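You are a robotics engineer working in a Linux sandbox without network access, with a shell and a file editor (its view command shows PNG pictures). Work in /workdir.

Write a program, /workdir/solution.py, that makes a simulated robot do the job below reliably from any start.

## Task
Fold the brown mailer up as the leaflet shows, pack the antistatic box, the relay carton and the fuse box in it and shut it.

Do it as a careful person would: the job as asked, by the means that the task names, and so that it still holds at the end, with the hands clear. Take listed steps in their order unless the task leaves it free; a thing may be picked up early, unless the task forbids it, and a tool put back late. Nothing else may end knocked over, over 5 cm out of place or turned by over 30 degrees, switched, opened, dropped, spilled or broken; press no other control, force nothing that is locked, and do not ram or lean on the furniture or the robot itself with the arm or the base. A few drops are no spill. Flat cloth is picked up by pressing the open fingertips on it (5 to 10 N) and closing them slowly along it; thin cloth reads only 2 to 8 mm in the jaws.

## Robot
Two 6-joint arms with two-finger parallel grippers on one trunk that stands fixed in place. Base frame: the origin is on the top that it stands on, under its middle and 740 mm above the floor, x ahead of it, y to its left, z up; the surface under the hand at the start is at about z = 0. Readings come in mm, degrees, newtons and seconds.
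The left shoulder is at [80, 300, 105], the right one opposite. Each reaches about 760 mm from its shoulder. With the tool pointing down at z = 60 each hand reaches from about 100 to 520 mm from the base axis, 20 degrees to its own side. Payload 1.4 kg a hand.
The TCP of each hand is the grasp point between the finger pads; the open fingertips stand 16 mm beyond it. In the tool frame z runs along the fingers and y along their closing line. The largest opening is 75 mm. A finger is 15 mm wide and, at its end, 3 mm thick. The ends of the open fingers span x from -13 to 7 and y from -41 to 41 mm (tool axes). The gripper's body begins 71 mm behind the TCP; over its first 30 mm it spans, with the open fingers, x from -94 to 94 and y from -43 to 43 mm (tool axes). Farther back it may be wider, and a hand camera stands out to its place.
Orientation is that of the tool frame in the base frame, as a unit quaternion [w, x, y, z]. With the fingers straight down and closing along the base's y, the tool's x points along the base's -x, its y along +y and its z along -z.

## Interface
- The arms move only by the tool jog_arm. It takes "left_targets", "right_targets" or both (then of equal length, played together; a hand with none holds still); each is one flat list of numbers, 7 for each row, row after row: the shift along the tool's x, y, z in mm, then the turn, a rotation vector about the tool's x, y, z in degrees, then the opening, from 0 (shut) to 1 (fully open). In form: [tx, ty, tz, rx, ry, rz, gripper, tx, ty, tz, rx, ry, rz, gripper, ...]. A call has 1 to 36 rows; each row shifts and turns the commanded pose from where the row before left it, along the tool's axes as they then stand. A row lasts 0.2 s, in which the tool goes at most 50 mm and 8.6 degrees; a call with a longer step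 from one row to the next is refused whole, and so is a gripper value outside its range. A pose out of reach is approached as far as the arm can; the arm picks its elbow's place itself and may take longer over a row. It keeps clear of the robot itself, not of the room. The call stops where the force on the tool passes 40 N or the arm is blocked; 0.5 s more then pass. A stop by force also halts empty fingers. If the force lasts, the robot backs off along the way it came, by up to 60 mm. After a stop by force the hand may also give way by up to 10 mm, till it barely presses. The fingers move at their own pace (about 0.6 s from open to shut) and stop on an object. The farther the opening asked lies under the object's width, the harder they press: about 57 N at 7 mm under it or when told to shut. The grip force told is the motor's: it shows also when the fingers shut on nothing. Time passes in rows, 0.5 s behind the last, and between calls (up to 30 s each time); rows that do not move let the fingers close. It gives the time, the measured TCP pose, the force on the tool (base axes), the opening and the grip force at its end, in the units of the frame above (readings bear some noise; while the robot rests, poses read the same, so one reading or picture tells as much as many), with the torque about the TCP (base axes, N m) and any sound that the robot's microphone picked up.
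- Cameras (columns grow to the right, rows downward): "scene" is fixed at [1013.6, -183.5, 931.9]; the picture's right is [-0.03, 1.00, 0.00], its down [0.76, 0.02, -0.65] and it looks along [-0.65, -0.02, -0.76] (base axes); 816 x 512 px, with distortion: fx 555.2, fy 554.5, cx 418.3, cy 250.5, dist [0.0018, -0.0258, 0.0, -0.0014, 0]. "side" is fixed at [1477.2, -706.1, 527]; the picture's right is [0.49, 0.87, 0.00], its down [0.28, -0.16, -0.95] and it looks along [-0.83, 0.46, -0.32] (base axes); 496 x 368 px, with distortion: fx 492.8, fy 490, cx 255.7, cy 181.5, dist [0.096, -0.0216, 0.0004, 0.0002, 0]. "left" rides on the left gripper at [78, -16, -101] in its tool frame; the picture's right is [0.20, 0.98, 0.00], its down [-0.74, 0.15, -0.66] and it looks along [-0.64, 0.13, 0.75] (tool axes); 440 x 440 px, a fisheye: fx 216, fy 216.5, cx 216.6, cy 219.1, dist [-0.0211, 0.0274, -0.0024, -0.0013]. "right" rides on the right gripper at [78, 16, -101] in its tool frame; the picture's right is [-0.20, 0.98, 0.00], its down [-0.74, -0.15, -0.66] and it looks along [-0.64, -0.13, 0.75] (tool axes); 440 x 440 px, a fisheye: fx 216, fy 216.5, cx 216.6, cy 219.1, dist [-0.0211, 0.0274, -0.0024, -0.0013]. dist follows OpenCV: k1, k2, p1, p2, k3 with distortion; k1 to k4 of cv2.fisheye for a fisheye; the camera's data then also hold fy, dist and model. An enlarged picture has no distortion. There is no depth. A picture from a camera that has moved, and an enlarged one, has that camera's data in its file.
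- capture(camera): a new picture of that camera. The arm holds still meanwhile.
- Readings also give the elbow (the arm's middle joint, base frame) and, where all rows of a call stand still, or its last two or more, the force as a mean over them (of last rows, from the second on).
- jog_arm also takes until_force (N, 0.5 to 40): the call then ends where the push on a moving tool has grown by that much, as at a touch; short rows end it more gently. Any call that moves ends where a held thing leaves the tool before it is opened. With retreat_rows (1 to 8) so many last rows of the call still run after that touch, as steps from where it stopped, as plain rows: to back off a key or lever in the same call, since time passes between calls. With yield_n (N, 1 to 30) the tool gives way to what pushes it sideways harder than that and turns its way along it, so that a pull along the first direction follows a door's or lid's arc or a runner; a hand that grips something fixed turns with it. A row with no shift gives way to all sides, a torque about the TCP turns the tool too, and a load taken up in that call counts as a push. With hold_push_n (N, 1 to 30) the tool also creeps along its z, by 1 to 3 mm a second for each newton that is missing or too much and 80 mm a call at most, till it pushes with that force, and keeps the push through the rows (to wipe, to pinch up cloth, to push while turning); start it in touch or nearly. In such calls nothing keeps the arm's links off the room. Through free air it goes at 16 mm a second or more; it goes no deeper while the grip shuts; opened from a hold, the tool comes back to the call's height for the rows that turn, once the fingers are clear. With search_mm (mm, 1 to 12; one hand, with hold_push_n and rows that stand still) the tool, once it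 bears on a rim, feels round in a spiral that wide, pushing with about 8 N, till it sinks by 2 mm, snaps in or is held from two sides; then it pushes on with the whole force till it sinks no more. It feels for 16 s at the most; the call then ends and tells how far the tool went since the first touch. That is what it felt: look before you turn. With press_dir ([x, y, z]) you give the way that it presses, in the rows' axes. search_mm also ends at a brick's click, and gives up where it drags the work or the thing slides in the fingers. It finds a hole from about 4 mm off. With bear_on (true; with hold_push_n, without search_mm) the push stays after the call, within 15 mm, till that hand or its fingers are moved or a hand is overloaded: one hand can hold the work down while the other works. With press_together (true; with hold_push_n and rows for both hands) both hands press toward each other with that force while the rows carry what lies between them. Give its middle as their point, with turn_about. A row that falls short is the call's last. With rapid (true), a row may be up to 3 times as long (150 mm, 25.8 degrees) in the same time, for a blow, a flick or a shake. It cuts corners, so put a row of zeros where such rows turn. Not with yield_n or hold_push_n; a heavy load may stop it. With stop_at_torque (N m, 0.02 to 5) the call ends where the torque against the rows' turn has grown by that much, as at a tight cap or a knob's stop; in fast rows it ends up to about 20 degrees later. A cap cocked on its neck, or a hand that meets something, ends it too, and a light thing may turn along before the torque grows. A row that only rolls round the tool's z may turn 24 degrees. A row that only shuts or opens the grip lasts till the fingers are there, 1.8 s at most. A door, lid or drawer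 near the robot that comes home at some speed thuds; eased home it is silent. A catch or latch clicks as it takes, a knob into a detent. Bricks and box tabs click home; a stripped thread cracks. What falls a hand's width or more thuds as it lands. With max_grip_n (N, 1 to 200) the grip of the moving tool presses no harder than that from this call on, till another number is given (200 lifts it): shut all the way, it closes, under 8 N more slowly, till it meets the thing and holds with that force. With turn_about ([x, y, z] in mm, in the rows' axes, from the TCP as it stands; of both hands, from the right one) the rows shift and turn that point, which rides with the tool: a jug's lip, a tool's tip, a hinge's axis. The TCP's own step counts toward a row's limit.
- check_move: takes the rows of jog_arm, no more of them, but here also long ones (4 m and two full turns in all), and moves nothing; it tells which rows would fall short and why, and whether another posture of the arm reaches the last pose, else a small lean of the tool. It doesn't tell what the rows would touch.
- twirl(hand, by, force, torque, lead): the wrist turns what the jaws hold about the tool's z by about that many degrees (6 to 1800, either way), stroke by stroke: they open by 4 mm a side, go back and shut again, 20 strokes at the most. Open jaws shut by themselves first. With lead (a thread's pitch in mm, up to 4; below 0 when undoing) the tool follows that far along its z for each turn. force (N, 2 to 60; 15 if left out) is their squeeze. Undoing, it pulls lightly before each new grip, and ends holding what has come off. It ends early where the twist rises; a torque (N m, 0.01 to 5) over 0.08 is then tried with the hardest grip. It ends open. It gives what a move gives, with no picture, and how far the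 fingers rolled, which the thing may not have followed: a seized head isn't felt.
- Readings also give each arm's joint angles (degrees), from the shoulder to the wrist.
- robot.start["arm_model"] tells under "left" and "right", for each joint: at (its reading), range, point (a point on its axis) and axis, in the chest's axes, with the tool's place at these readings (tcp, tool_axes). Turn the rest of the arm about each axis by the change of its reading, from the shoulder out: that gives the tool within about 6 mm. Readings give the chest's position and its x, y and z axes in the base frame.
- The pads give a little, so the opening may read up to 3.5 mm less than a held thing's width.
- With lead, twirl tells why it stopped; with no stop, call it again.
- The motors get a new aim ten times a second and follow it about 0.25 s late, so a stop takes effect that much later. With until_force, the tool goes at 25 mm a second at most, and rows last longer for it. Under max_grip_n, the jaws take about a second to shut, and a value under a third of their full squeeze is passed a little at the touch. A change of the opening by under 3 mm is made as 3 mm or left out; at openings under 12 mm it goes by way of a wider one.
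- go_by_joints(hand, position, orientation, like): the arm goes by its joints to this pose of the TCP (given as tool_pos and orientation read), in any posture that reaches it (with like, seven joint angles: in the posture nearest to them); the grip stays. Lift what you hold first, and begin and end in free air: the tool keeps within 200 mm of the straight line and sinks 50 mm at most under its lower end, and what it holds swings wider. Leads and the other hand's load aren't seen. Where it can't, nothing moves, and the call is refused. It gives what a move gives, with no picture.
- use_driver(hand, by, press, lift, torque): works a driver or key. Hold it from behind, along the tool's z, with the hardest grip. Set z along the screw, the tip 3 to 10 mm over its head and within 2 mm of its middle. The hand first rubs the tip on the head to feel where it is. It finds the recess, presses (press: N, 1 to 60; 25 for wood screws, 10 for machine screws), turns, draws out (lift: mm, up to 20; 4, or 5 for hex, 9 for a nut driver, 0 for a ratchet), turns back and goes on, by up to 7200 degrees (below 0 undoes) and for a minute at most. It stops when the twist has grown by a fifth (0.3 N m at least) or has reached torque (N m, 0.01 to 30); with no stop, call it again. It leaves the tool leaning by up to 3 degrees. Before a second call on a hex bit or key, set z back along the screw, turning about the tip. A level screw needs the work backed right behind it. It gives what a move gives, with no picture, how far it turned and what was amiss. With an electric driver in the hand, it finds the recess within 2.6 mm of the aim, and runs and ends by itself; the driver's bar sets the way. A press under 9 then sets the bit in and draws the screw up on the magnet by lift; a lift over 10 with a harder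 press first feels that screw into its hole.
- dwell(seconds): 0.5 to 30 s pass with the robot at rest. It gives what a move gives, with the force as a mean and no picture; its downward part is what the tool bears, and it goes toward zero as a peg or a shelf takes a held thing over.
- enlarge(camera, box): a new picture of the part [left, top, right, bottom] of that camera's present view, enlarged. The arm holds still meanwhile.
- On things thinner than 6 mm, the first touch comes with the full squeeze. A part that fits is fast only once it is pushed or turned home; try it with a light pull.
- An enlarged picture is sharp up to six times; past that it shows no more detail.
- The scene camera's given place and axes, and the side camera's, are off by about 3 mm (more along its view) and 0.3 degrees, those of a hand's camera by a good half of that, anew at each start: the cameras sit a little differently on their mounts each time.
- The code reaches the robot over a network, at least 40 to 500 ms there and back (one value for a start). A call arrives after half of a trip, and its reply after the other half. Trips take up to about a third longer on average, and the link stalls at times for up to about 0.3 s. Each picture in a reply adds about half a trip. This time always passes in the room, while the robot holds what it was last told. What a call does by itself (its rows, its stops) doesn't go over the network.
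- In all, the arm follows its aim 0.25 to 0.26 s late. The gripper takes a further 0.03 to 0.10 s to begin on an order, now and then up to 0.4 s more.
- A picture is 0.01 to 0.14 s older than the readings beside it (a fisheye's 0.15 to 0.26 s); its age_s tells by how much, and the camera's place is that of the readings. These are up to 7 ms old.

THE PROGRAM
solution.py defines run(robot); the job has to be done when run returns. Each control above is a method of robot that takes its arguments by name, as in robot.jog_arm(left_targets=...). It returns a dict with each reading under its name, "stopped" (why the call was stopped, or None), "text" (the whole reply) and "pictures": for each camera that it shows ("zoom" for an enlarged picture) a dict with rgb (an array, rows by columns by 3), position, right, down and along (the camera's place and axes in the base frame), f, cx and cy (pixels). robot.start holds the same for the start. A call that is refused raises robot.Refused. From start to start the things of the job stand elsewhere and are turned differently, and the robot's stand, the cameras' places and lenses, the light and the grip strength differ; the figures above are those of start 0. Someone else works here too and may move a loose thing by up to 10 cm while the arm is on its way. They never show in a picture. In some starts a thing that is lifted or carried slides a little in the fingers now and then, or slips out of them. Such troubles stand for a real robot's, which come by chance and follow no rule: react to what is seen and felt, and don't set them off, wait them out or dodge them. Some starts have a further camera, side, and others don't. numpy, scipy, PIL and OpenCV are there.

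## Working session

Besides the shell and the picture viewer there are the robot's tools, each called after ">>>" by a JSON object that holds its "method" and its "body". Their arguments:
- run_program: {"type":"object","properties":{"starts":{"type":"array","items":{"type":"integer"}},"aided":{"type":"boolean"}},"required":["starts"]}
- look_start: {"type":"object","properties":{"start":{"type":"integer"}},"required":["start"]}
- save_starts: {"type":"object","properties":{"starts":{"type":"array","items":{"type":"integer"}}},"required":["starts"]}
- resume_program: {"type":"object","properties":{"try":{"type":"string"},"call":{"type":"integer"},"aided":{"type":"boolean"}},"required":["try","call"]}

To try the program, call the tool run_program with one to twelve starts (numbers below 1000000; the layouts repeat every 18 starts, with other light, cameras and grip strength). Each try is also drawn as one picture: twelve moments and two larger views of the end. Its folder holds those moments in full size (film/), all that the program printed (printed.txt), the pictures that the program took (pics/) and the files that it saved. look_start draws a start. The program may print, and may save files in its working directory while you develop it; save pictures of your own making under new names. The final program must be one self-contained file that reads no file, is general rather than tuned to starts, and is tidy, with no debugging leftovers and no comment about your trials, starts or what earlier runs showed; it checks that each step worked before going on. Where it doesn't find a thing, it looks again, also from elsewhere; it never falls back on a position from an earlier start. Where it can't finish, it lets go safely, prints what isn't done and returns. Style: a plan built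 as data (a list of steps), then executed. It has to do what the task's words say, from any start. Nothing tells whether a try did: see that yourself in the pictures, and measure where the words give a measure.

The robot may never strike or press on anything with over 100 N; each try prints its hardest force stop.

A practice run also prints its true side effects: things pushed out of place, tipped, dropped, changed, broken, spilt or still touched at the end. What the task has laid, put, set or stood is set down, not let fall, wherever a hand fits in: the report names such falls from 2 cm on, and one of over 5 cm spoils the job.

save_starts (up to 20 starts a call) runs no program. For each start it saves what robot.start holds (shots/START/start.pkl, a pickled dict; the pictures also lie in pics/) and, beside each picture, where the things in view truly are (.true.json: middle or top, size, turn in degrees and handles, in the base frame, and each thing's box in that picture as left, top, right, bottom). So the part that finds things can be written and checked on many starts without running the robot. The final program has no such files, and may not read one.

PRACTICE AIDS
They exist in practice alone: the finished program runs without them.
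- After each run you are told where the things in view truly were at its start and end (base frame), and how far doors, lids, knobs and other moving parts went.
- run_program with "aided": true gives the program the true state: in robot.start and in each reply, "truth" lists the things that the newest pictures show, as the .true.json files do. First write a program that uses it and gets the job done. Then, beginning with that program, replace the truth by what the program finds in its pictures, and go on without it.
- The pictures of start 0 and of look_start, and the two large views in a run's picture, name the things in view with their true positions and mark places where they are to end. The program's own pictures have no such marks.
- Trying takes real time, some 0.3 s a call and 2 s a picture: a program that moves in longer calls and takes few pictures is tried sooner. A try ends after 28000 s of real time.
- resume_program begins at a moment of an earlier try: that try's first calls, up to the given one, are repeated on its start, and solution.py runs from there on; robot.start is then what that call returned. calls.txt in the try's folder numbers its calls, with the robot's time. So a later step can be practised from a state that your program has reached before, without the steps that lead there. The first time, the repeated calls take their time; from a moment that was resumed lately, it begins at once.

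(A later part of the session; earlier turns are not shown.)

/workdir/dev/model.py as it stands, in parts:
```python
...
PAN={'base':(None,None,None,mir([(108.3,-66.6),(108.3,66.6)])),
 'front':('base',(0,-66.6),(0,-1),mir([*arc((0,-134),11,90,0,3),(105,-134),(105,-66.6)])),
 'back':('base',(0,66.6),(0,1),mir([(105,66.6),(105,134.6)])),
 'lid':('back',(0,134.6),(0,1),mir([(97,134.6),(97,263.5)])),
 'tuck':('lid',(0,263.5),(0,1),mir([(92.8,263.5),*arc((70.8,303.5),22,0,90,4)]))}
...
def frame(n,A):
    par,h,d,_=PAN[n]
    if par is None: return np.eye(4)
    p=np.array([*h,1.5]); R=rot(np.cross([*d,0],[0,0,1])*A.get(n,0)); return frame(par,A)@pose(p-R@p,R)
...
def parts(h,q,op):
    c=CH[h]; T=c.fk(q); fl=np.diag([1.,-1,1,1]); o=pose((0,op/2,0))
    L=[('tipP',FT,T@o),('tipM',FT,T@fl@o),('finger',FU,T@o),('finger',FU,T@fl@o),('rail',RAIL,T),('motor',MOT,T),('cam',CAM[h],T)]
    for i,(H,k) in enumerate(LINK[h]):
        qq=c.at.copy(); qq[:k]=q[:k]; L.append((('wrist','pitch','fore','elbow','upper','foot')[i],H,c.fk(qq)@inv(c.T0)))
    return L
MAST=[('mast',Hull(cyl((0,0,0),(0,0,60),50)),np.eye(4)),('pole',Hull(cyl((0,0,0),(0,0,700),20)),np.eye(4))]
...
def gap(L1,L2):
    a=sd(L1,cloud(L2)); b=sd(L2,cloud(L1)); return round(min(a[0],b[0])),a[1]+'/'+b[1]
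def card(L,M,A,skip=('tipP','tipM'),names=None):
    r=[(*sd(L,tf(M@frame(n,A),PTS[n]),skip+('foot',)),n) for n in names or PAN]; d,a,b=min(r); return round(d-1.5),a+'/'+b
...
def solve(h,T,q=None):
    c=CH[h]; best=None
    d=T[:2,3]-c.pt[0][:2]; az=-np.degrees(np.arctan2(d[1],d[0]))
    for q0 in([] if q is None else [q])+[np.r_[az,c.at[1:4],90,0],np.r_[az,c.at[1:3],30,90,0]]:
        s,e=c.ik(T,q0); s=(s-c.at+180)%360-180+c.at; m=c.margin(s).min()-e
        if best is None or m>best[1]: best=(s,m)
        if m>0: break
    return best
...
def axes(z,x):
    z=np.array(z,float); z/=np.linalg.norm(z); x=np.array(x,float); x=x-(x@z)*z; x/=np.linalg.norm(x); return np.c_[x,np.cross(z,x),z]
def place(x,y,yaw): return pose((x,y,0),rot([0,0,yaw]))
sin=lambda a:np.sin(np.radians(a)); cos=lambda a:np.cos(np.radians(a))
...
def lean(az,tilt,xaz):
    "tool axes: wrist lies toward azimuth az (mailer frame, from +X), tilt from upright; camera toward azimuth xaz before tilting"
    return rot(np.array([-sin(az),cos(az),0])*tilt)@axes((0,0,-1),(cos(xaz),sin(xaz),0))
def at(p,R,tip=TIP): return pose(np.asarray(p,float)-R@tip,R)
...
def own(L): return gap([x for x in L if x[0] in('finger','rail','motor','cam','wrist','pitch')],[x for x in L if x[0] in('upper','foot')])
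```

```bash
cd /workdir
cat > dev/s1.py <<'E'
from model import *
M=place(358,-35,90)
TRAY={'front':89,'back':89,'lid':-16}
for k in '+-': TRAY.update({'outer'+k:90,'top'+k:80,'inner'+k:100,'fear'+k:90,'bear'+k:90})
def ev(h,T,A,op,other=None,q=None,names=None):
    q,m=solve(h,M@T,q)
    if m<0: return (round(m),),q
    L=parts(h,q,op); return (round(m),card(L,M,A,names=names),own(L),gap(L,(other or [])+MAST)),q
def holder(h,p,R,op=50):
    q,m=solve(h,M@at(p,R)); return parts(h,q,op)
if __name__=='__main__':
    H=holder('right',(-50,-20,3),lean(180,25,180))
    print('tuck pinch')
    for cam in(1,-1):
      for tilt in(-20,0,20):
        print(cam,tilt)
        q=None
        for L,tau in((-16,0),(-10,40),(-5,80),(-5,115)):
            A=dict(TRAY,lid=L,tuck=tau); R=axes((-cos(tilt),-sin(tilt),0),(0,cam,0))
            s,q=ev('left',frame('tuck',A)@at((65,298,1.5),R),A,3,H,q,names=[n for n in PAN if n!='tuck']); print('   ',tau,s,q)
    print('wing sweep')
    for cam in(1,-1):
      for tilt in(0,20,40):
        print(cam,tilt); q=None
        for w,op in((0,66),(45,66),(90,66),(135,50)):
            A=dict(TRAY,tuck=60); A['wing+']=w; R=axes((-cos(tilt),-sin(tilt),0),(0,cam,0)); sg=np.sign(R[2,1])
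            s,q=ev('left',frame('lid',A)@at((97+45*cos(w)+3*sin(w),205,1.5+45*sin(w)-3*cos(w)),R,np.array([1.5,sg*(op/2+1.5),16])),A,op,H,q); print('   ',w,s,q)
E
cd dev; python3 s1.py
```

```text
tuck pinch
1 -20
    0 (-31,) [ 28.2  21.2 126.8  79.5 -28.9  20.8]
    40 (-48,) [ 33.7  19.2 133.3  93.2 -46.4  47.9]
    80 (7, (-13, 'rail/wing+'), (30, 'pitch/foot'), (73, 'tipP/tipP')) [  37.5  -16.1  168.3  -68.6   57.  -101.6]
    115 (17, (-9, 'finger/wing+'), (59, 'pitch/foot'), (71, 'tipP/tipP')) [ 37.3 -31.  158.3 -29.6  56.5 -76.3]
1 0
    0 (-45,) [ 24.1 -12.1 161.7 -59.6  24.2 163. ]
    40 (-33,) [  23.7  -12.1  160.4  -58.2   23.7 -151. ]
    80 (12, (-10, 'rail/wing+'), (64, 'pitch/foot'), (73, 'tipP/tipP')) [  23.1  -12.8  158.2  -55.5   23.1 -106. ]
    115 (18, (-10, 'rail/wing+'), (64, 'pitch/foot'), (61, 'tipP/tipP')) [ 23.  -14.3 157.3 -53.   23.  -71. ]
1 20
    0 (-16,) [ 25.2 -30.6 145.    9.2  36.1 133.7]
    40 (-32,) [ 19.7 -12.1 128.4  35.4  19.9 150.4]
    80 (-26,) [ 17.2  10.8 112.1  78.1   5.8 143.8]
    115 (-29,) [  17.2    3.8  127.6   33.5   -6.6 -146.8]
-1 -20
    0 (-150,) [ 23.8   1.9 161.4 238.1  25.9  27.6]
    40 (-9,) [ 21.3  -2.4 157.9 -96.6  35.4  56.7]
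    80 (21, (-1, 'rail/wing+'), (85, 'pitch/foot'), (73, 'tipM/tipP')) [ 19.8  -6.  154.3 -66.8  39.4  81.5]
    115 (18, (-12, 'rail/wing+'), (85, 'pitch/foot'), (71, 'tipM/tipP')) [ 19.8  -9.3 152.4 -42.9  39.3 100. ]
-1 0
    0 (24, (18, 'cam/wing+'), (97, 'wrist/foot'), (99, 'tipP/rail')) [ 27.4 -34.6 150.5 -25.9  27.4 -17. ]
    40 (18, (26, 'cam/wing+'), (106, 'cam/foot'), (89, 'tipM/tipP')) [ 19.7 -15.  140.7 -35.7  19.7  29. ]
    80 (15, (27, 'finger/lid'), (108, 'cam/upper'), (73, 'tipM/tipP')) [ 16.6   2.  138.1 -50.   16.6  74. ]
    115 (9, (5, 'rail/wing+'), (102, 'cam/upper'), (66, 'tipP/tipP')) [ 16.7  10.6 143.  -63.7  16.7 109. ]
-1 20
    0 (44, (29, 'finger/lid'), (113, 'finger/foot'), (101, 'tipP/rail')) [ 37.  -33.6 129.4  21.   46.3 -37.3]
    40 (19, (29, 'finger/lid'), (111, 'cam/foot'), (89, 'tipM/rail')) [ 22.7  -4.  105.4  43.6  21.4 -22.5]
    80 (4, (29, 'finger/lid'), (73, 'cam/upper'), (73, 'tipM/tipP')) [ 18.   26.   85.5  81.4   5.6 -28.1]
    115 (-8,) [ 18.1  25.6 105.9  41.   -6.4  25.4]
wing sweep
1 0
    0 (-8,) [  3.3  35.8 137.8  96.4  -3.3 -17. ]
    45 (-15,) [  5.7  36.8 129.8 103.4  -5.7 -17. ]
    90 (-19,) [ 12.7  38.1 124.7 107.2 -12.8 -17. ]
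    135 (-22,) [ 20.4  39.1 122.9 108.  -20.4 -17. ]
1 20
    0 (18, (6, 'finger/wing+'), (60, 'finger/foot'), (131, 'tipP/rail')) [  2.1 -19.9 157.4  20.1  20.7  95.7]
    45 (15, (11, 'finger/wing+'), (80, 'finger/foot'), (119, 'tipP/rail')) [  4.9 -14.1 152.2  13.   21.9 102.7]
    90 (0,) [ 12.7 -11.7 152.2  -3.4  26.5 118.1]
    135 (-11,) [ 21.  -10.  153.9 -16.6  32.7 129.3]
1 40
    0 (15, (2, 'finger/wing+'), (52, 'finger/foot'), (125, 'tipM/tipP')) [  9.2 -34.2 150.   37.6  43.4 102.8]
    45 (13, (6, 'finger/wing+'), (71, 'finger/foot'), (116, 'tipP/rail')) [ 11.  -25.8 144.1  33.4  44.3 105.2]
    90 (4, (12, 'finger/wing+'), (86, 'finger/foot'), (91, 'tipM/rail')) [ 18.7 -21.7 141.8  25.4  48.3 114.2]
    135 (-5,) [ 27.2 -20.1 142.1  18.   53.4 122.9]
-1 0
    0 (2, (11, 'finger/wing+'), (14, 'pitch/foot'), (131, 'tipM/rail')) [  3.8 -26.5 173.2 -56.7   3.8 -17. ]
    45 (4, (17, 'finger/wing+'), (39, 'pitch/foot'), (117, 'tipM/rail')) [  6.5 -17.7 166.2 -58.6   6.5 -17. ]
    90 (12, (27, 'finger/wing+'), (57, 'pitch/foot'), (91, 'tipM/rail')) [ 14.3 -12.8 161.8 -59.   14.3 -17. ]
    135 (15, (15, 'finger/wing+'), (61, 'pitch/foot'), (62, 'tipP/tipP')) [ 22.8 -10.4 160.4 -60.   22.8 -17. ]
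-1 20
    0 (24, (1, 'finger/wing+'), (65, 'finger/foot'), (123, 'rail/rail')) [ 14.6 -41.9 151.   25.3  27.9 -58.9]
    45 (27, (7, 'finger/wing+'), (80, 'finger/foot'), (119, 'tipP/rail')) [ 15.5 -32.5 145.6  20.1  28.5 -57.6]
    90 (31, (15, 'finger/wing+'), (100, 'finger/foot'), (92, 'tipP/rail')) [ 22.8 -27.3 143.9   9.1  34.1 -48.7]
    135 (31, (-1, 'finger/tuck'), (104, 'wrist/foot'), (64, 'tipP/tipP')) [ 31.  -24.6 144.2   0.2  41.1 -41.4]
-1 40
    0 (35, (-5, 'finger/wing+'), (64, 'finger/upper'), (109, 'finger/tipP')) [ 32.6 -39.7 139.5  37.3  57.  -52.1]
    45 (41, (1, 'finger/wing+'), (79, 'finger/foot'), (104, 'tipM/tipP')) [ 30.3 -30.9 133.6  35.5  55.5 -54.2]
    90 (45, (3, 'finger/wing+'), (94, 'finger/foot'), (87, 'tipP/tipP')) [ 35.4 -24.3 129.7  30.4  59.  -49.7]
    135 (47, (-12, 'finger/tuck'), (108, 'finger/foot'), (63, 'tipP/tipP')) [ 42.4 -20.5 128.2  25.5  64.  -44.1]
```

```bash
cd /workdir && cat dev/core.py
```

```text
import numpy as np, cv2
from scipy.spatial.transform import Rotation
from scipy.optimize import least_squares

HANDS = ("left", "right")
UP = np.array([0.0, 0.0, 1.0])
TIP = np.array([1.5, 0.0, 16.0])             # end of the shut fingers, tool axes
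JOINTS = [0, 1, 3, 4, 5, 6]                  # the readings that belong to real joints
STIFFNESS = np.array([80, 80, 80, 10, 10, 10.0])       # N m / rad
STICTION = np.array([0.16, 0.17, 0.25, 0.24, 0.22, 0.18])   # degrees that a joint trails


def sin(a): return np.sin(np.radians(a))
def cos(a): return np.cos(np.radians(a))
def unit(v): return np.asarray(v, float) / np.linalg.norm(v)
def wrap(a): return (a + 180) % 360 - 180
def rot(v): return cv2.Rodrigues(np.radians(np.asarray(v, float)))[0]
def rotvec(R): return np.degrees(Rotation.from_matrix(R).as_rotvec())
def apply(T, P): return np.asarray(P, float) @ T[:3, :3].T + T[:3, 3]
def inv(T): return pose(-T[:3, :3].T @ T[:3, 3], T[:3, :3].T)
def place(x, y, yaw): return pose((x, y, 0), rot([0, 0, yaw]))
def heading(T): return np.degrees(np.arctan2(T[1, 0], T[0, 0]))


def pose(p=(0, 0, 0), R=None):
    T = np.eye(4)
    T[:3, 3] = p
    if R is not None:
        T[:3, :3] = R
    return T


def blend(A, B, s):
    turn = rotvec(A[:3, :3].T @ B[:3, :3])
    return pose(A[:3, 3] + s * (B[:3, 3] - A[:3, 3]), A[:3, :3] @ rot(s * turn))


def axes(z, x):
    z = unit(z)
    x = unit(np.asarray(x, float) - np.dot(x, z) * z)
    return np.c_[x, np.cross(z, x), z]


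def lean(toward, tilt, camera):
    """Tool axes: fingers down, camera at azimuth `camera`, then the wrist tilted to azimuth `toward`."""
    return rot(np.array([-sin(toward), cos(toward), 0]) * tilt) @ axes(-UP, (cos(camera), sin(camera), 0))


def at(p, R, tip=TIP):
    """The tool pose with axes R that puts the tool's point `tip` at p."""
    return pose(np.asarray(p, float) - R @ tip, R)


class Failed(Exception):
    """A step did not work."""


class Way:
    """A point of a path: true tool pose, opening (mm), and a force to be put on the point `tip`."""

    def __init__(self, T=None, grip=None, force=None, tip=TIP, straight=True):
        self.T, self.grip, self.force, self.tip, self.straight = T, grip, force, tip, straight


class Arm:
    def __init__(self, name, model, reading):
        self.name = name
        self.zero = np.array(model["at"])[JOINTS]
        self.limits = np.array(model["range"], float)[JOINTS]
        self.points = np.array(model["point"])[JOINTS] + [0, 0, 105]
        self.axes = np.array([unit(a) for a in np.array(model["axis"])[JOINTS]])
        u, _, v = np.linalg.svd(np.array(model["tool_axes"]).T)
        self.tool = pose(np.array(model["tcp"]) + [0, 0, 105], u @ v)
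        self.offset = np.zeros(6)            # true joint angles less the readings
        self.trim = np.zeros(6)
        self.read(reading)
        self.grip = min(75.0, self.opening)
        self.restart()

    def read(self, r):
        w, x, y, z = r[self.name + "_orientation"]
        self.measured = pose(r[self.name + "_tool_pos"], Rotation.from_quat([x, y, z, w]).as_matrix())
        self.q = np.array(r[self.name + "_joint angles"])[JOINTS]
        self.opening = r[self.name + "_opening"]
        self.force = np.array(r[self.name + "_wrist_force"])

    def restart(self):
        """The robot has dropped its aim and goes on from where it stands."""
        self.command = self.measured
        self.goal, self.bend, self.drag = self.q + self.offset, np.zeros(6), np.zeros(6)
        self.trim = np.zeros(6)

    def chain(self, q):
        R, t, points, turn_axes = np.eye(3), np.zeros(3), [], []
        for p, a, angle in zip(self.points, self.axes, q - self.zero):
            points.append(R @ p + t)
            turn_axes.append(R @ a)
            Q = rot(a * angle)
            t, R = t + R @ (p - Q @ p), R @ Q
        return pose(t, R) @ self.tool, np.array(points), np.array(turn_axes)

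    def fk(self, q):
        return self.chain(q)[0]

    def ik(self, T, q=None, tip=TIP, margin=2.0):
        """True joint angles for pose T; at a joint's end the tip's place goes before the tool's turn."""
        low, high = self.limits[:, 0] + self.offset + margin, self.limits[:, 1] + self.offset - margin
        q = np.clip(self.goal if q is None else q, low, high)
        for _ in range(60):
            F, P, A = self.chain(q)
            x = apply(F, tip)
            error = np.r_[apply(T, tip) - x, 40 * np.radians(rotvec(T[:3, :3] @ F[:3, :3].T))]
            J = np.vstack([np.cross(A, x - P).T, 40 * A.T])
            for _ in range(2):
                step = np.degrees(np.linalg.solve(J.T @ J + 4 * np.eye(6), J.T @ error))
                held = ((q <= low) & (step < 0)) | ((q >= high) & (step > 0))
                if not held.any():
                    break
                J[:, held] = 0
            q = np.clip(q + step * min(1, 20 / (np.abs(step).max() + 1e-9)), low, high)
            if np.abs(step).max() < 0.005:
                break
        return q

    def true(self):
        return self.fk(self.q + self.offset) @ inv(self.fk(self.q)) @ self.measured

    def tip(self, tip=TIP):
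        return apply(self.true(), tip)

    def yielding(self, q, force, tip):
        """How far the soft joints give when the point `tip` presses with `force`."""
        if force is None:
            return np.zeros(6)
        T, P, A = self.chain(q)
        return np.degrees(np.cross(A, apply(T, tip) - P) @ np.asarray(force, float) / 1000 / STIFFNESS)

    def pressing(self, tip=TIP):
        """The force that the point `tip` puts on what it touches, from how far the joints give."""
        q = self.q + self.offset
        T, P, A = self.chain(q)
        give = np.degrees(np.cross(A, apply(T, tip) - P) / 1000 / STIFFNESS[:, None])
        return np.linalg.lstsq(give, self.goal + self.bend + self.trim - q, rcond=None)[0]

    def knots(self, way):
        """Joint angles along the way from the present goal to the next."""
        if way.T is None:
            return np.array([self.goal, self.goal])
        path, A = [self.goal], self.fk(self.goal)
        length = max(np.linalg.norm(way.T[:3, 3] - A[:3, 3]) / 25, np.linalg.norm(rotvec(A[:3, :3].T @ way.T[:3, :3])) / 12)
        count = int(length) + 1 if way.straight else 1
        shift = pose(way.tip)
        for i in range(1, count + 1):
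            path.append(self.ik(blend(A @ shift, way.T @ shift, i / count) @ inv(shift), path[-1], way.tip))


class Rig:
    """Moves the two arms through true poses."""

    def __init__(self, robot, model):
        self.robot, self.reading = robot, robot.start
        self.arm = {h: Arm(h, model[h], robot.start) for h in HANDS}

    def take(self, reading):
        self.reading = reading
        for arm in self.arm.values():
            arm.read(reading)

    def move(self, speed=150, turn=40, still=0, squeeze=None, **paths):
        paths = {h: [w if isinstance(w, Way) else Way(w) for w in (p if isinstance(p, list) else [p])] for h, p in paths.items()}
        rows = {h: [] for h in paths}
        for i in range(max(map(len, paths.values()))):
            legs, count = {}, 1
            for h, path in paths.items():
                arm, way = self.arm[h], path[i] if i < len(path) else Way()
                knots = arm.knots(way)
                bend = arm.bend if way.T is None and way.force is None else arm.yielding(knots[-1], way.force, way.tip)
                legs[h] = knots, bend
                arm.grip = arm.grip if way.grip is None else way.grip
                marks = [arm.fk(self.along(arm, knots, bend, s)) for s in np.linspace(0, 1, 7)]
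                for A, B in zip(marks, marks[1:]):
                    step = inv(A) @ B
                    count = max(count, 30 * np.linalg.norm(step[:3, 3]) / speed, 30 * np.linalg.norm(rotvec(step[:3, :3])) / turn)
            count = int(np.ceil(count))
            for h, (knots, bend) in legs.items():
                arm, before = self.arm[h], knots[0]
                for s in np.arange(1, count + 1) / count:
                    q = self.along(arm, knots, bend, s, bent=False)
                    arm.drag = np.clip(arm.drag + 0.5 * (q - before), -STICTION, STICTION)
                    rows[h].append(self.row(arm, self.along(arm, knots, bend, s) + arm.drag + arm.trim - arm.offset))
                    before = q
                arm.goal, arm.bend = knots[-1], bend
        for h in rows:
            rows[h] += [[0.0] * 6 + [self.arm[h].grip / 75]] * still
        options = {} if squeeze is None else {"max_grip_n": squeeze}
        for a in range(0, max(map(len, rows.values())), 36):
            self.take(self.robot.jog_arm(**{h + "_targets": [float(x) for r in rows[h][a:a + 36] for x in r] for h in rows}, **options))
            if self.reading["stopped"] or "out of reach" in self.reading["text"]:
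                for h in HANDS:
                    if self.reading["stopped"] or h + " hand out of reach" in self.reading["text"]:
                        self.arm[h].restart()
                return False
        return True

    @staticmethod
    def along(arm, knots, bend, s, bent=True):
        q = np.array([np.interp(s, np.linspace(0, 1, len(knots)), column) for column in knots.T])
        return q + arm.bend + s * (bend - arm.bend) if bent else q

    @staticmethod
    def row(arm, q):
        aim = arm.fk(np.clip(q, arm.limits[:, 0] + 0.5, arm.limits[:, 1] - 0.5))
        step, arm.command = inv(arm.command) @ aim, aim
        return [*step[:3, 3], *rotvec(step[:3, :3]), arm.grip / 75]

    def settle(self, *hands, within=1.2):
        """In free air: trim the aim until the hands stand where they should."""
        for _ in range(3):
            off = [h for h in hands if np.linalg.norm(self.arm[h].tip() - apply(self.arm[h].fk(self.arm[h].goal), TIP)) > within]
            if not off:
                return
            for h in off:
                arm = self.arm[h]
                arm.trim = np.clip(arm.trim + 0.8 * (arm.goal - arm.offset - arm.q), -1, 1)
            self.move(still=1, **{h: Way() for h in off})
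```

```bash
cd /workdir && cat dev/lab.py dev/steps.py solution.py; cat dev/o.sh dev/z.sh
```

```text
import sys,pickle,glob
from core import *
import core
from model import frame
from cam import project
np.set_printoptions(suppress=True,precision=1,linewidth=200)
OFFS={0:{'left':[-0.09,0.47,0.25,-0.51,-1.14,-3.9],'right':[1.12,-0.18,0.73,-1.59,2.7,2.93]}}
def things(r):
    t=r.get('truth') or []
    return t['things'] if isinstance(t,dict) else t
def ab(n): return ''.join(w[0] for w in n.split()[2:]).upper()
class Lab(Rig):
    def __init__(s,robot,start=0):
        sys.stdout=open('out.txt','w',buffering=1)
        S=pickle.load(open(f'/workdir/shots/{start}/start.pkl','rb')); s.cams=S['pictures']
        if 't' not in robot.start: robot.start=robot.dwell(seconds=0.5)
        Rig.__init__(s,robot,S['arm_model']); s.M=np.eye(4); s.states={}; s.log=[]; s.A={}
        for h in HANDS: s.arm[h].offset=np.array(OFFS[start][h]); s.arm[h].restart()
        r=robot.start
        if r['t']>1:
            St={}
            for f in sorted(glob.glob('/workdir/runs/*/state2.pkl')): St.update(pickle.load(open(f,'rb')))
            d=lambda k:abs(k[0]-r['t'])*10+np.linalg.norm(np.r_[r['left_tool_pos'],r['right_tool_pos']]-k[1])
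            k=min(list(St)[::-1],key=d,default=None)
            if k and d(k)<6:
                arms,s.M=St[k]
                for h in HANDS: s.arm[h].__dict__.update(arms[h])
            else: print('no saved state')
        s.see(r)
    def see(s,r):
        for x in things(r):
            if 'now' in x: s.A[ab(x['name'])]=x['now']
            if x['name']=='brown mailer': s.box=(*x['centre'],x['yaw'],x['tilt'])
    def refresh(s): s.M=place(s.box[0],s.box[1],s.box[3])
    def move(s,**kw):
        for h in HANDS:
            p=kw.get(h)
            if p is not None:
                w=p[-1] if isinstance(p,list) else p; T=w.T if isinstance(w,Way) else w
                if T is not None: kw.setdefault('_chk',{})[h]=T
        was={h:(a.goal,a.bend) for h,a in s.arm.items()}
        chk=kw.pop('_chk',{}); ok=Rig.move(s,**kw); r=s.reading; s.see(r)
        for h,T in chk.items():
            D=inv(T)@s.arm[h].fk(s.arm[h].goal); e=np.linalg.norm(rotvec(D[:3,:3]))
            if e>4 and ok and T[2,3]<70: print(f'  ({h} limit: {e:.0f} deg off)')
        extra=[l for l in r['text'].split('\n') if not l.startswith(('t:','left_','right_','chest','truth','stops so far')) and 'joints allow' not in l]
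        if extra: print('  NOTE',r['t'],' / '.join(extra)[:200])
        s.states[(r['t'],tuple(r['left_tool_pos'])+tuple(r['right_tool_pos']))]=({h:{k:getattr(s.arm[h],k) for k in('command','goal','bend','drag','trim','grip')} for h in HANDS},s.M)
        pickle.dump(s.states,open('state2.pkl','wb'))
        if not ok and 'held thing left' in (r['stopped'] or ''): 
            for h in HANDS:
                if h not in kw and np.abs(was[h][1]).max()>0.5: Rig.move(s,**{h:Way(s.arm[h].fk(was[h][0]),force=-20*UP)})
            return s.move(**kw)
        if not ok: raise Failed(r['stopped'] or 'reach')
        return ok
    def at(s,p,R,tip=TIP): return s.M@at(p,R,tip)
    def W(s,v): return s.M[:3,:3]@np.array(v,float)
    def tell(s,tag,*hs,show=''):
        o=f"{tag} t={s.reading['t']:.0f}"; Mi=inv(s.M); f=lambda v:','.join(f'{x:.0f}' for x in v)
        for h in hs:
            a=s.arm[h]; p=apply(Mi,a.tip()); o+=f" | {h[0]} ({f(p)}) e({f(p-apply(Mi@a.fk(a.goal),TIP))}) P({','.join(f'{x:.1f}' for x in Mi[:3,:3]@a.pressing())})"+(f" o{a.opening:.0f}" if a.opening>1.5 else '')
        now={ab(x['name']):x['now'] for x in things(s.reading) if 'now' in x}
        b=s.box; d=apply(Mi,b[:3]); o+=' | '+' '.join(f"{k}={now[k]:.0f}" for k in show.split() if k in now)+f" box({f(d)}) {b[3]-heading(s.M):.0f}"+(f" tilt {b[4]}" if b[4] else '')
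        print(o)
    def zoom(s,cam,P=(0,0,40),rad=200):
        c=s.cams[cam]; P=apply(s.M,P); u=project(c,P); k=rad/np.linalg.norm(P-c['position'])*c['f']; hh,ww=c['rgb'].shape[:2]
        r=s.robot.enlarge(camera=cam,box=[int(b) for b in(max(0,u[0]-k*ww/hh),max(0,u[1]-k),min(ww,u[0]+k*ww/hh),min(hh,u[1]+k))]); s.see(r); return r
    def look(s,tag='',P=(0,0,50),rad=180,cams=('side','scene')):
        A={}
        for c in cams: A.update({ab(x['name']):x['now'] for x in things(s.zoom(c,P,rad)) if 'now' in x})
        print(' LOOK',tag,' '.join(f'{k}={v:.0f}' for k,v in sorted(A.items()) if abs(v)>1.5),s.box); return A
    def home(s,*hs):
        s.move(**{h:Way(s.at([230*k,-20,150],lean(90-90*k,35,90-90*k)),straight=False) for h,k in(('left',1),('right',-1)) if not hs or h in hs})
    def hold(s,h,p,R,N=20,op=0):
        s.move(**{h:[Way(s.at([*p,95],R),op,straight=False),s.at([*p,14],R)]},still=1); s.settle(h,within=2); T=s.at([*p,3],R)
        s.move(**{h:[T,Way(T,force=-N*UP)]},speed=60,still=1); s.tell('hold',h)
    def letgo(s,h,up=95):
        T=s.arm[h].true(); s.move(**{h:[T,pose(UP*up)@T]},speed=100)

def guarded(f):
    def run(robot):
        g=Lab(robot)
        try: f(g)
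        except Failed as e: print('FAILED',e); g.look()
    return run
from lab import *
def front(g,h="right",X=-28,N=22):
    def R(th): s=np.clip((th-30)/60,0,1); return lean(210-30*s,45-10*s,185-5*s)
    def P(th,rho): return np.array([X,-66.6-rho*cos(th),1.5+rho*sin(th)])
    def polar():
        p=apply(inv(g.M),g.arm[h].tip()); return np.degrees(np.arctan2(p[2]-1.5,-66.6-p[1])),np.hypot(p[2]-1.5,-66.6-p[1])
    def F(th,r,t): return g.W([0,r*cos(th)+t*sin(th),-r*sin(th)+t*cos(th)])
    p=P(0,86)
    g.move(**{h:[Way(g.at(p+[0,0,80],R(0)),0,straight=False),g.at(p+[0,0,1],R(0))]},still=1); g.settle(h); g.tell('by',h,show='FW')
    g.move(**{h:[g.at(P(1,68),R(0)),Way(g.at(P(1,66),R(0)),force=F(10,4,1))]},speed=40,still=1); g.tell('on',h,show='FW')
    for i in range(14):
        th,rho=polar(); t=th+12+0.1*th; rho=max(55,min(rho,68)-(3 if t>45 else 0))
        if t>145: break
        g.move(**{h:Way(g.at(P(t,rho),R(t)),force=F(t,4*np.clip((70-t)/30,0,1),1.5+0.03*t))},speed=50); g.tell(f'front {t:.0f} {rho:.0f}',h,show='FW LFE')
    if th>100:
        T=g.at(P(152,55),R(158)); g.move(**{h:Way(T,force=F(160,0,N))},speed=50,still=12); g.tell('press',h,show='FW LFE RFE'); g.look()
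        g.move(**{h:[g.at(P(th,55),R(th)) for th in(140,110,80)]+[g.at(P(70,110),R(90))]},speed=80); g.look()
SIDE={'left':1,'right':-1}; OTHER={'left':'right','right':'left'}
def ml(s,az,t,xa): return lean(az,t,xa) if s>0 else lean(180-az,t,180-xa)
def key(x,keys): return [np.interp(x,list(keys),[v[i] for v in keys.values()]) for i in range(len(next(iter(keys.values()))))]
def ear(g,h,f,wall,e0=-40,top=145):
    s=SIDE[h]; n=('f' if f<0 else 'b')+'ear'+('+' if s>0 else '-'); tag=('R' if s>0 else 'L')+('FE' if f<0 else 'BE')
    keys={-40:(-5,58,32,31),0:(-5,58,45,32),45:(-5,56,65,32),135:(-8,56,65,32)} if f>0 else {-60:(0,15,110,36),0:(0,25,120,36),135:(15,35,135,36)}
    def Wy(e,rho=46,back=5,N=0,up=0,**kw):
        az,t,xa,z=key(e,keys); F=frame(n,{'front':wall,'back':wall,n:e})
        return Way(g.at(apply(F,[s*(105+rho),f*(66.6+z),-back])+UP*up,ml(s,az,t,xa)),force=g.W(F[:3,2])*N,**kw)
    if f>0: g.move(**{h:[Wy(-15,100,0,up=40,grip=0,straight=False),Wy(e0+4,90,0),Wy(e0,66,16)]},speed=100)
    else: g.move(**{h:[Wy(e0,46,14,up=70,grip=0,straight=False),Wy(e0,46,14)]},speed=100)
    g.tell('behind',h,show=tag+' RLW LLW')
    if f>0: g.move(**{h:[Wy(e0,55,8,N=1),Wy(e0+10,50,6,N=1.5)]},speed=60); g.tell('hook',h,show=tag+' RLW LLW')
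    for es in((-20,-10,5),(20,35,50),(70,90,110),(125,top)):
        g.move(**{h:[Wy(e,N=1.5) for e in es]},speed=60); g.tell(f'{tag} {es[-1]}',h,show=tag+' RLW LLW FW BW')
    g.move(**{h:[Wy(120),Wy(90),Wy(60,back=8),Wy(50,75,12,up=15)]},speed=100); g.tell('out',h,show=tag)
def side(g,h,Y=-6,part='ab'):
    s=SIDE[h]; k='R' if s>0 else 'L'; show=' '.join(k+x for x in('OW','WT','IW','FE','BE'))+' FW BW'
    def Wy(x,z,t,op=0,F=(0,0),**kw):
        tip=np.array([1.5,-s*(op/2+1.5),16]); return Way(g.at([s*x,Y,z],ml(s,0,t,90),tip),op,g.W([s*F[0],0,F[1]]),tip,**kw)
    def tell(tag):
        a=g.arm[h]; p=apply(inv(g.M),a.tip(np.array([1.5,-s*(a.opening/2+1.5),16]))); g.tell(f'{tag} B={p[[0,2]]}',h,show=show)
    if 'a' in part:
        g.move(**{h:[Wy(265,60,58,straight=False),Wy(262,7,58)]},still=1); g.settle(h); tell('by')
        g.move(**{h:[Wy(250,4,58),Wy(220,5,58,F=(-1.5,-1))]},speed=50); tell('in')
    if 'b' in part:
        arc=lambda a,r,t,op=0:Wy(108+r*cos(a),1.5+r*sin(a),t,op,F=np.array([-sin(a),cos(a)]))
        g.move(**{h:[arc(a,108,58) for a in(15,30,45,60,75,90,102)]},speed=70); tell('raised')
        g.move(**{h:[Wy(130,100,62),Wy(190,85,70),Wy(190,62,72,32)]},speed=120,still=2); tell('back')
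        for a,t in((52,72),(70,68),(86,65),(100,62)):
            g.move(**{h:arc(a,86,t,32)},speed=60); tell(f'again {a}')
        for x,z,t,D in((94,86,62,2),(87,80,47,5),(83,71,35,8),(83,60,27,9),(78,45,14,7),(80,32,5,5)):
            g.move(**{h:Wy(x,z,t,32,(-5,-D))},speed=50); tell(f'over {z}')
    if 'c' in part:
        a=g.arm[h]; ff=lambda:g.reading[h+'_finger_force']
        g.move(**{h:[Wy(80,24,0,32,(-3,-5)),Wy(82,18,-6,32,(-3,-4))]},speed=40); tell('in')
        for i in range(4):
            g.move(**{h:Way(grip=0 if i%2==0 else max(0.8,a.opening-9))},still=3,squeeze=200); tell(f'shut {ff()}')
            if i==0: g.move(**{h:Wy(104,26,0,0)},speed=40); tell(f'up {ff()}')
            if a.opening<9.6: break
        w=a.opening
        for d in(1.5,2.0,2.6):
            g.move(**{h:Way(grip=w-d)},still=4); print('light',ff())
            if ff()<24: break
        op=a.grip; z=apply(inv(g.M),a.tip())[2]
        g.move(**{h:[Wy(104-op/2,z-2,0,op,(0,-ff())),Wy(104-op/2,12,0,op,(0,-1.5*ff()))]},speed=25,still=2); tell('down')
    g.move(**{h:[Wy(88,20,0,32)]},still=3); g.move(**{h:[Wy(88,100,0,32)]}); tell('off')
def slide(g,M1,pts,N=9):
    R={h:g.M[:3,:3]@ml(SIDE[h],0,20,0) for h in HANDS}; M0=g.M
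    T=lambda h,M,z=3,d=0:at(apply(M,[*pts[h],z])+d,R[h])
    g.move(**{h:[Way(T(h,M0,100),0,straight=False),T(h,M0,15)] for h in HANDS},still=1)
    g.move(**{h:[T(h,M0),Way(T(h,M0),force=-N*UP)] for h in HANDS},speed=50,still=1)
    off={h:(g.arm[h].tip()-apply(M0,[*pts[h],3]))*[1,1,0] for h in HANDS}
    u={h:unit(apply(M1,[*pts[h],0])-apply(M0,[*pts[h],0])) for h in HANDS}
    g.move(**{h:[Way(T(h,blend(M0,M1,s),3,off[h]),force=0.35*N*u[h]-N*UP) for s in(0.02,.25,.5,.75,1)] for h in HANDS},speed=60,still=1)
    d={h:0 for h in HANDS}
    for i in range(3):
        e={h:(apply(M1,[*pts[h],3])+off[h]-g.arm[h].tip())*[1,1,0] for h in HANDS}; g.tell('slide',*HANDS)
        if max(np.linalg.norm(e[h]) for h in HANDS)<4: break
        d={h:d[h]+e[h] for h in HANDS}; g.move(**{h:Way(T(h,M1,3,off[h]+d[h]),force=0.35*N*u[h]-N*UP) for h in HANDS},speed=40,still=1)
    cur={h:g.arm[h].true() for h in HANDS}
    g.move(**{h:[Way(cur[h],force=-N*UP),cur[h],pose([0,0,90])@cur[h]] for h in HANDS},speed=80); g.refresh(); print('slid',g.box)
import sys; sys.path.insert(0,'/workdir/dev')
from steps import *
@guarded
def run(g):
    side(g,'right',part='c'); g.letgo('left'); g.home(); g.look()
cd /workdir; R=$(ls runs | tail -1 | cut -d_ -f1); for d in runs/${R}_*; do echo "== $d"; cut -c1-220 $d/out.txt; tail -4 $d/printed.txt | cut -c1-300; done
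cd /workdir; python3 -c "
import sys,glob; sys.path.insert(0,'dev')
from montage import *
R=sorted(glob.glob('runs/*'))[-1]
f=sorted(glob.glob(R+'/pics/*zoom*.png')); idx=eval('$1'); f=[f[i] for i in idx] if idx else f
montage(f,${2:-3},'out/m1.png',w=${3:-560},labels=[x.split('/')[-1][:3] for x in f])
"
```

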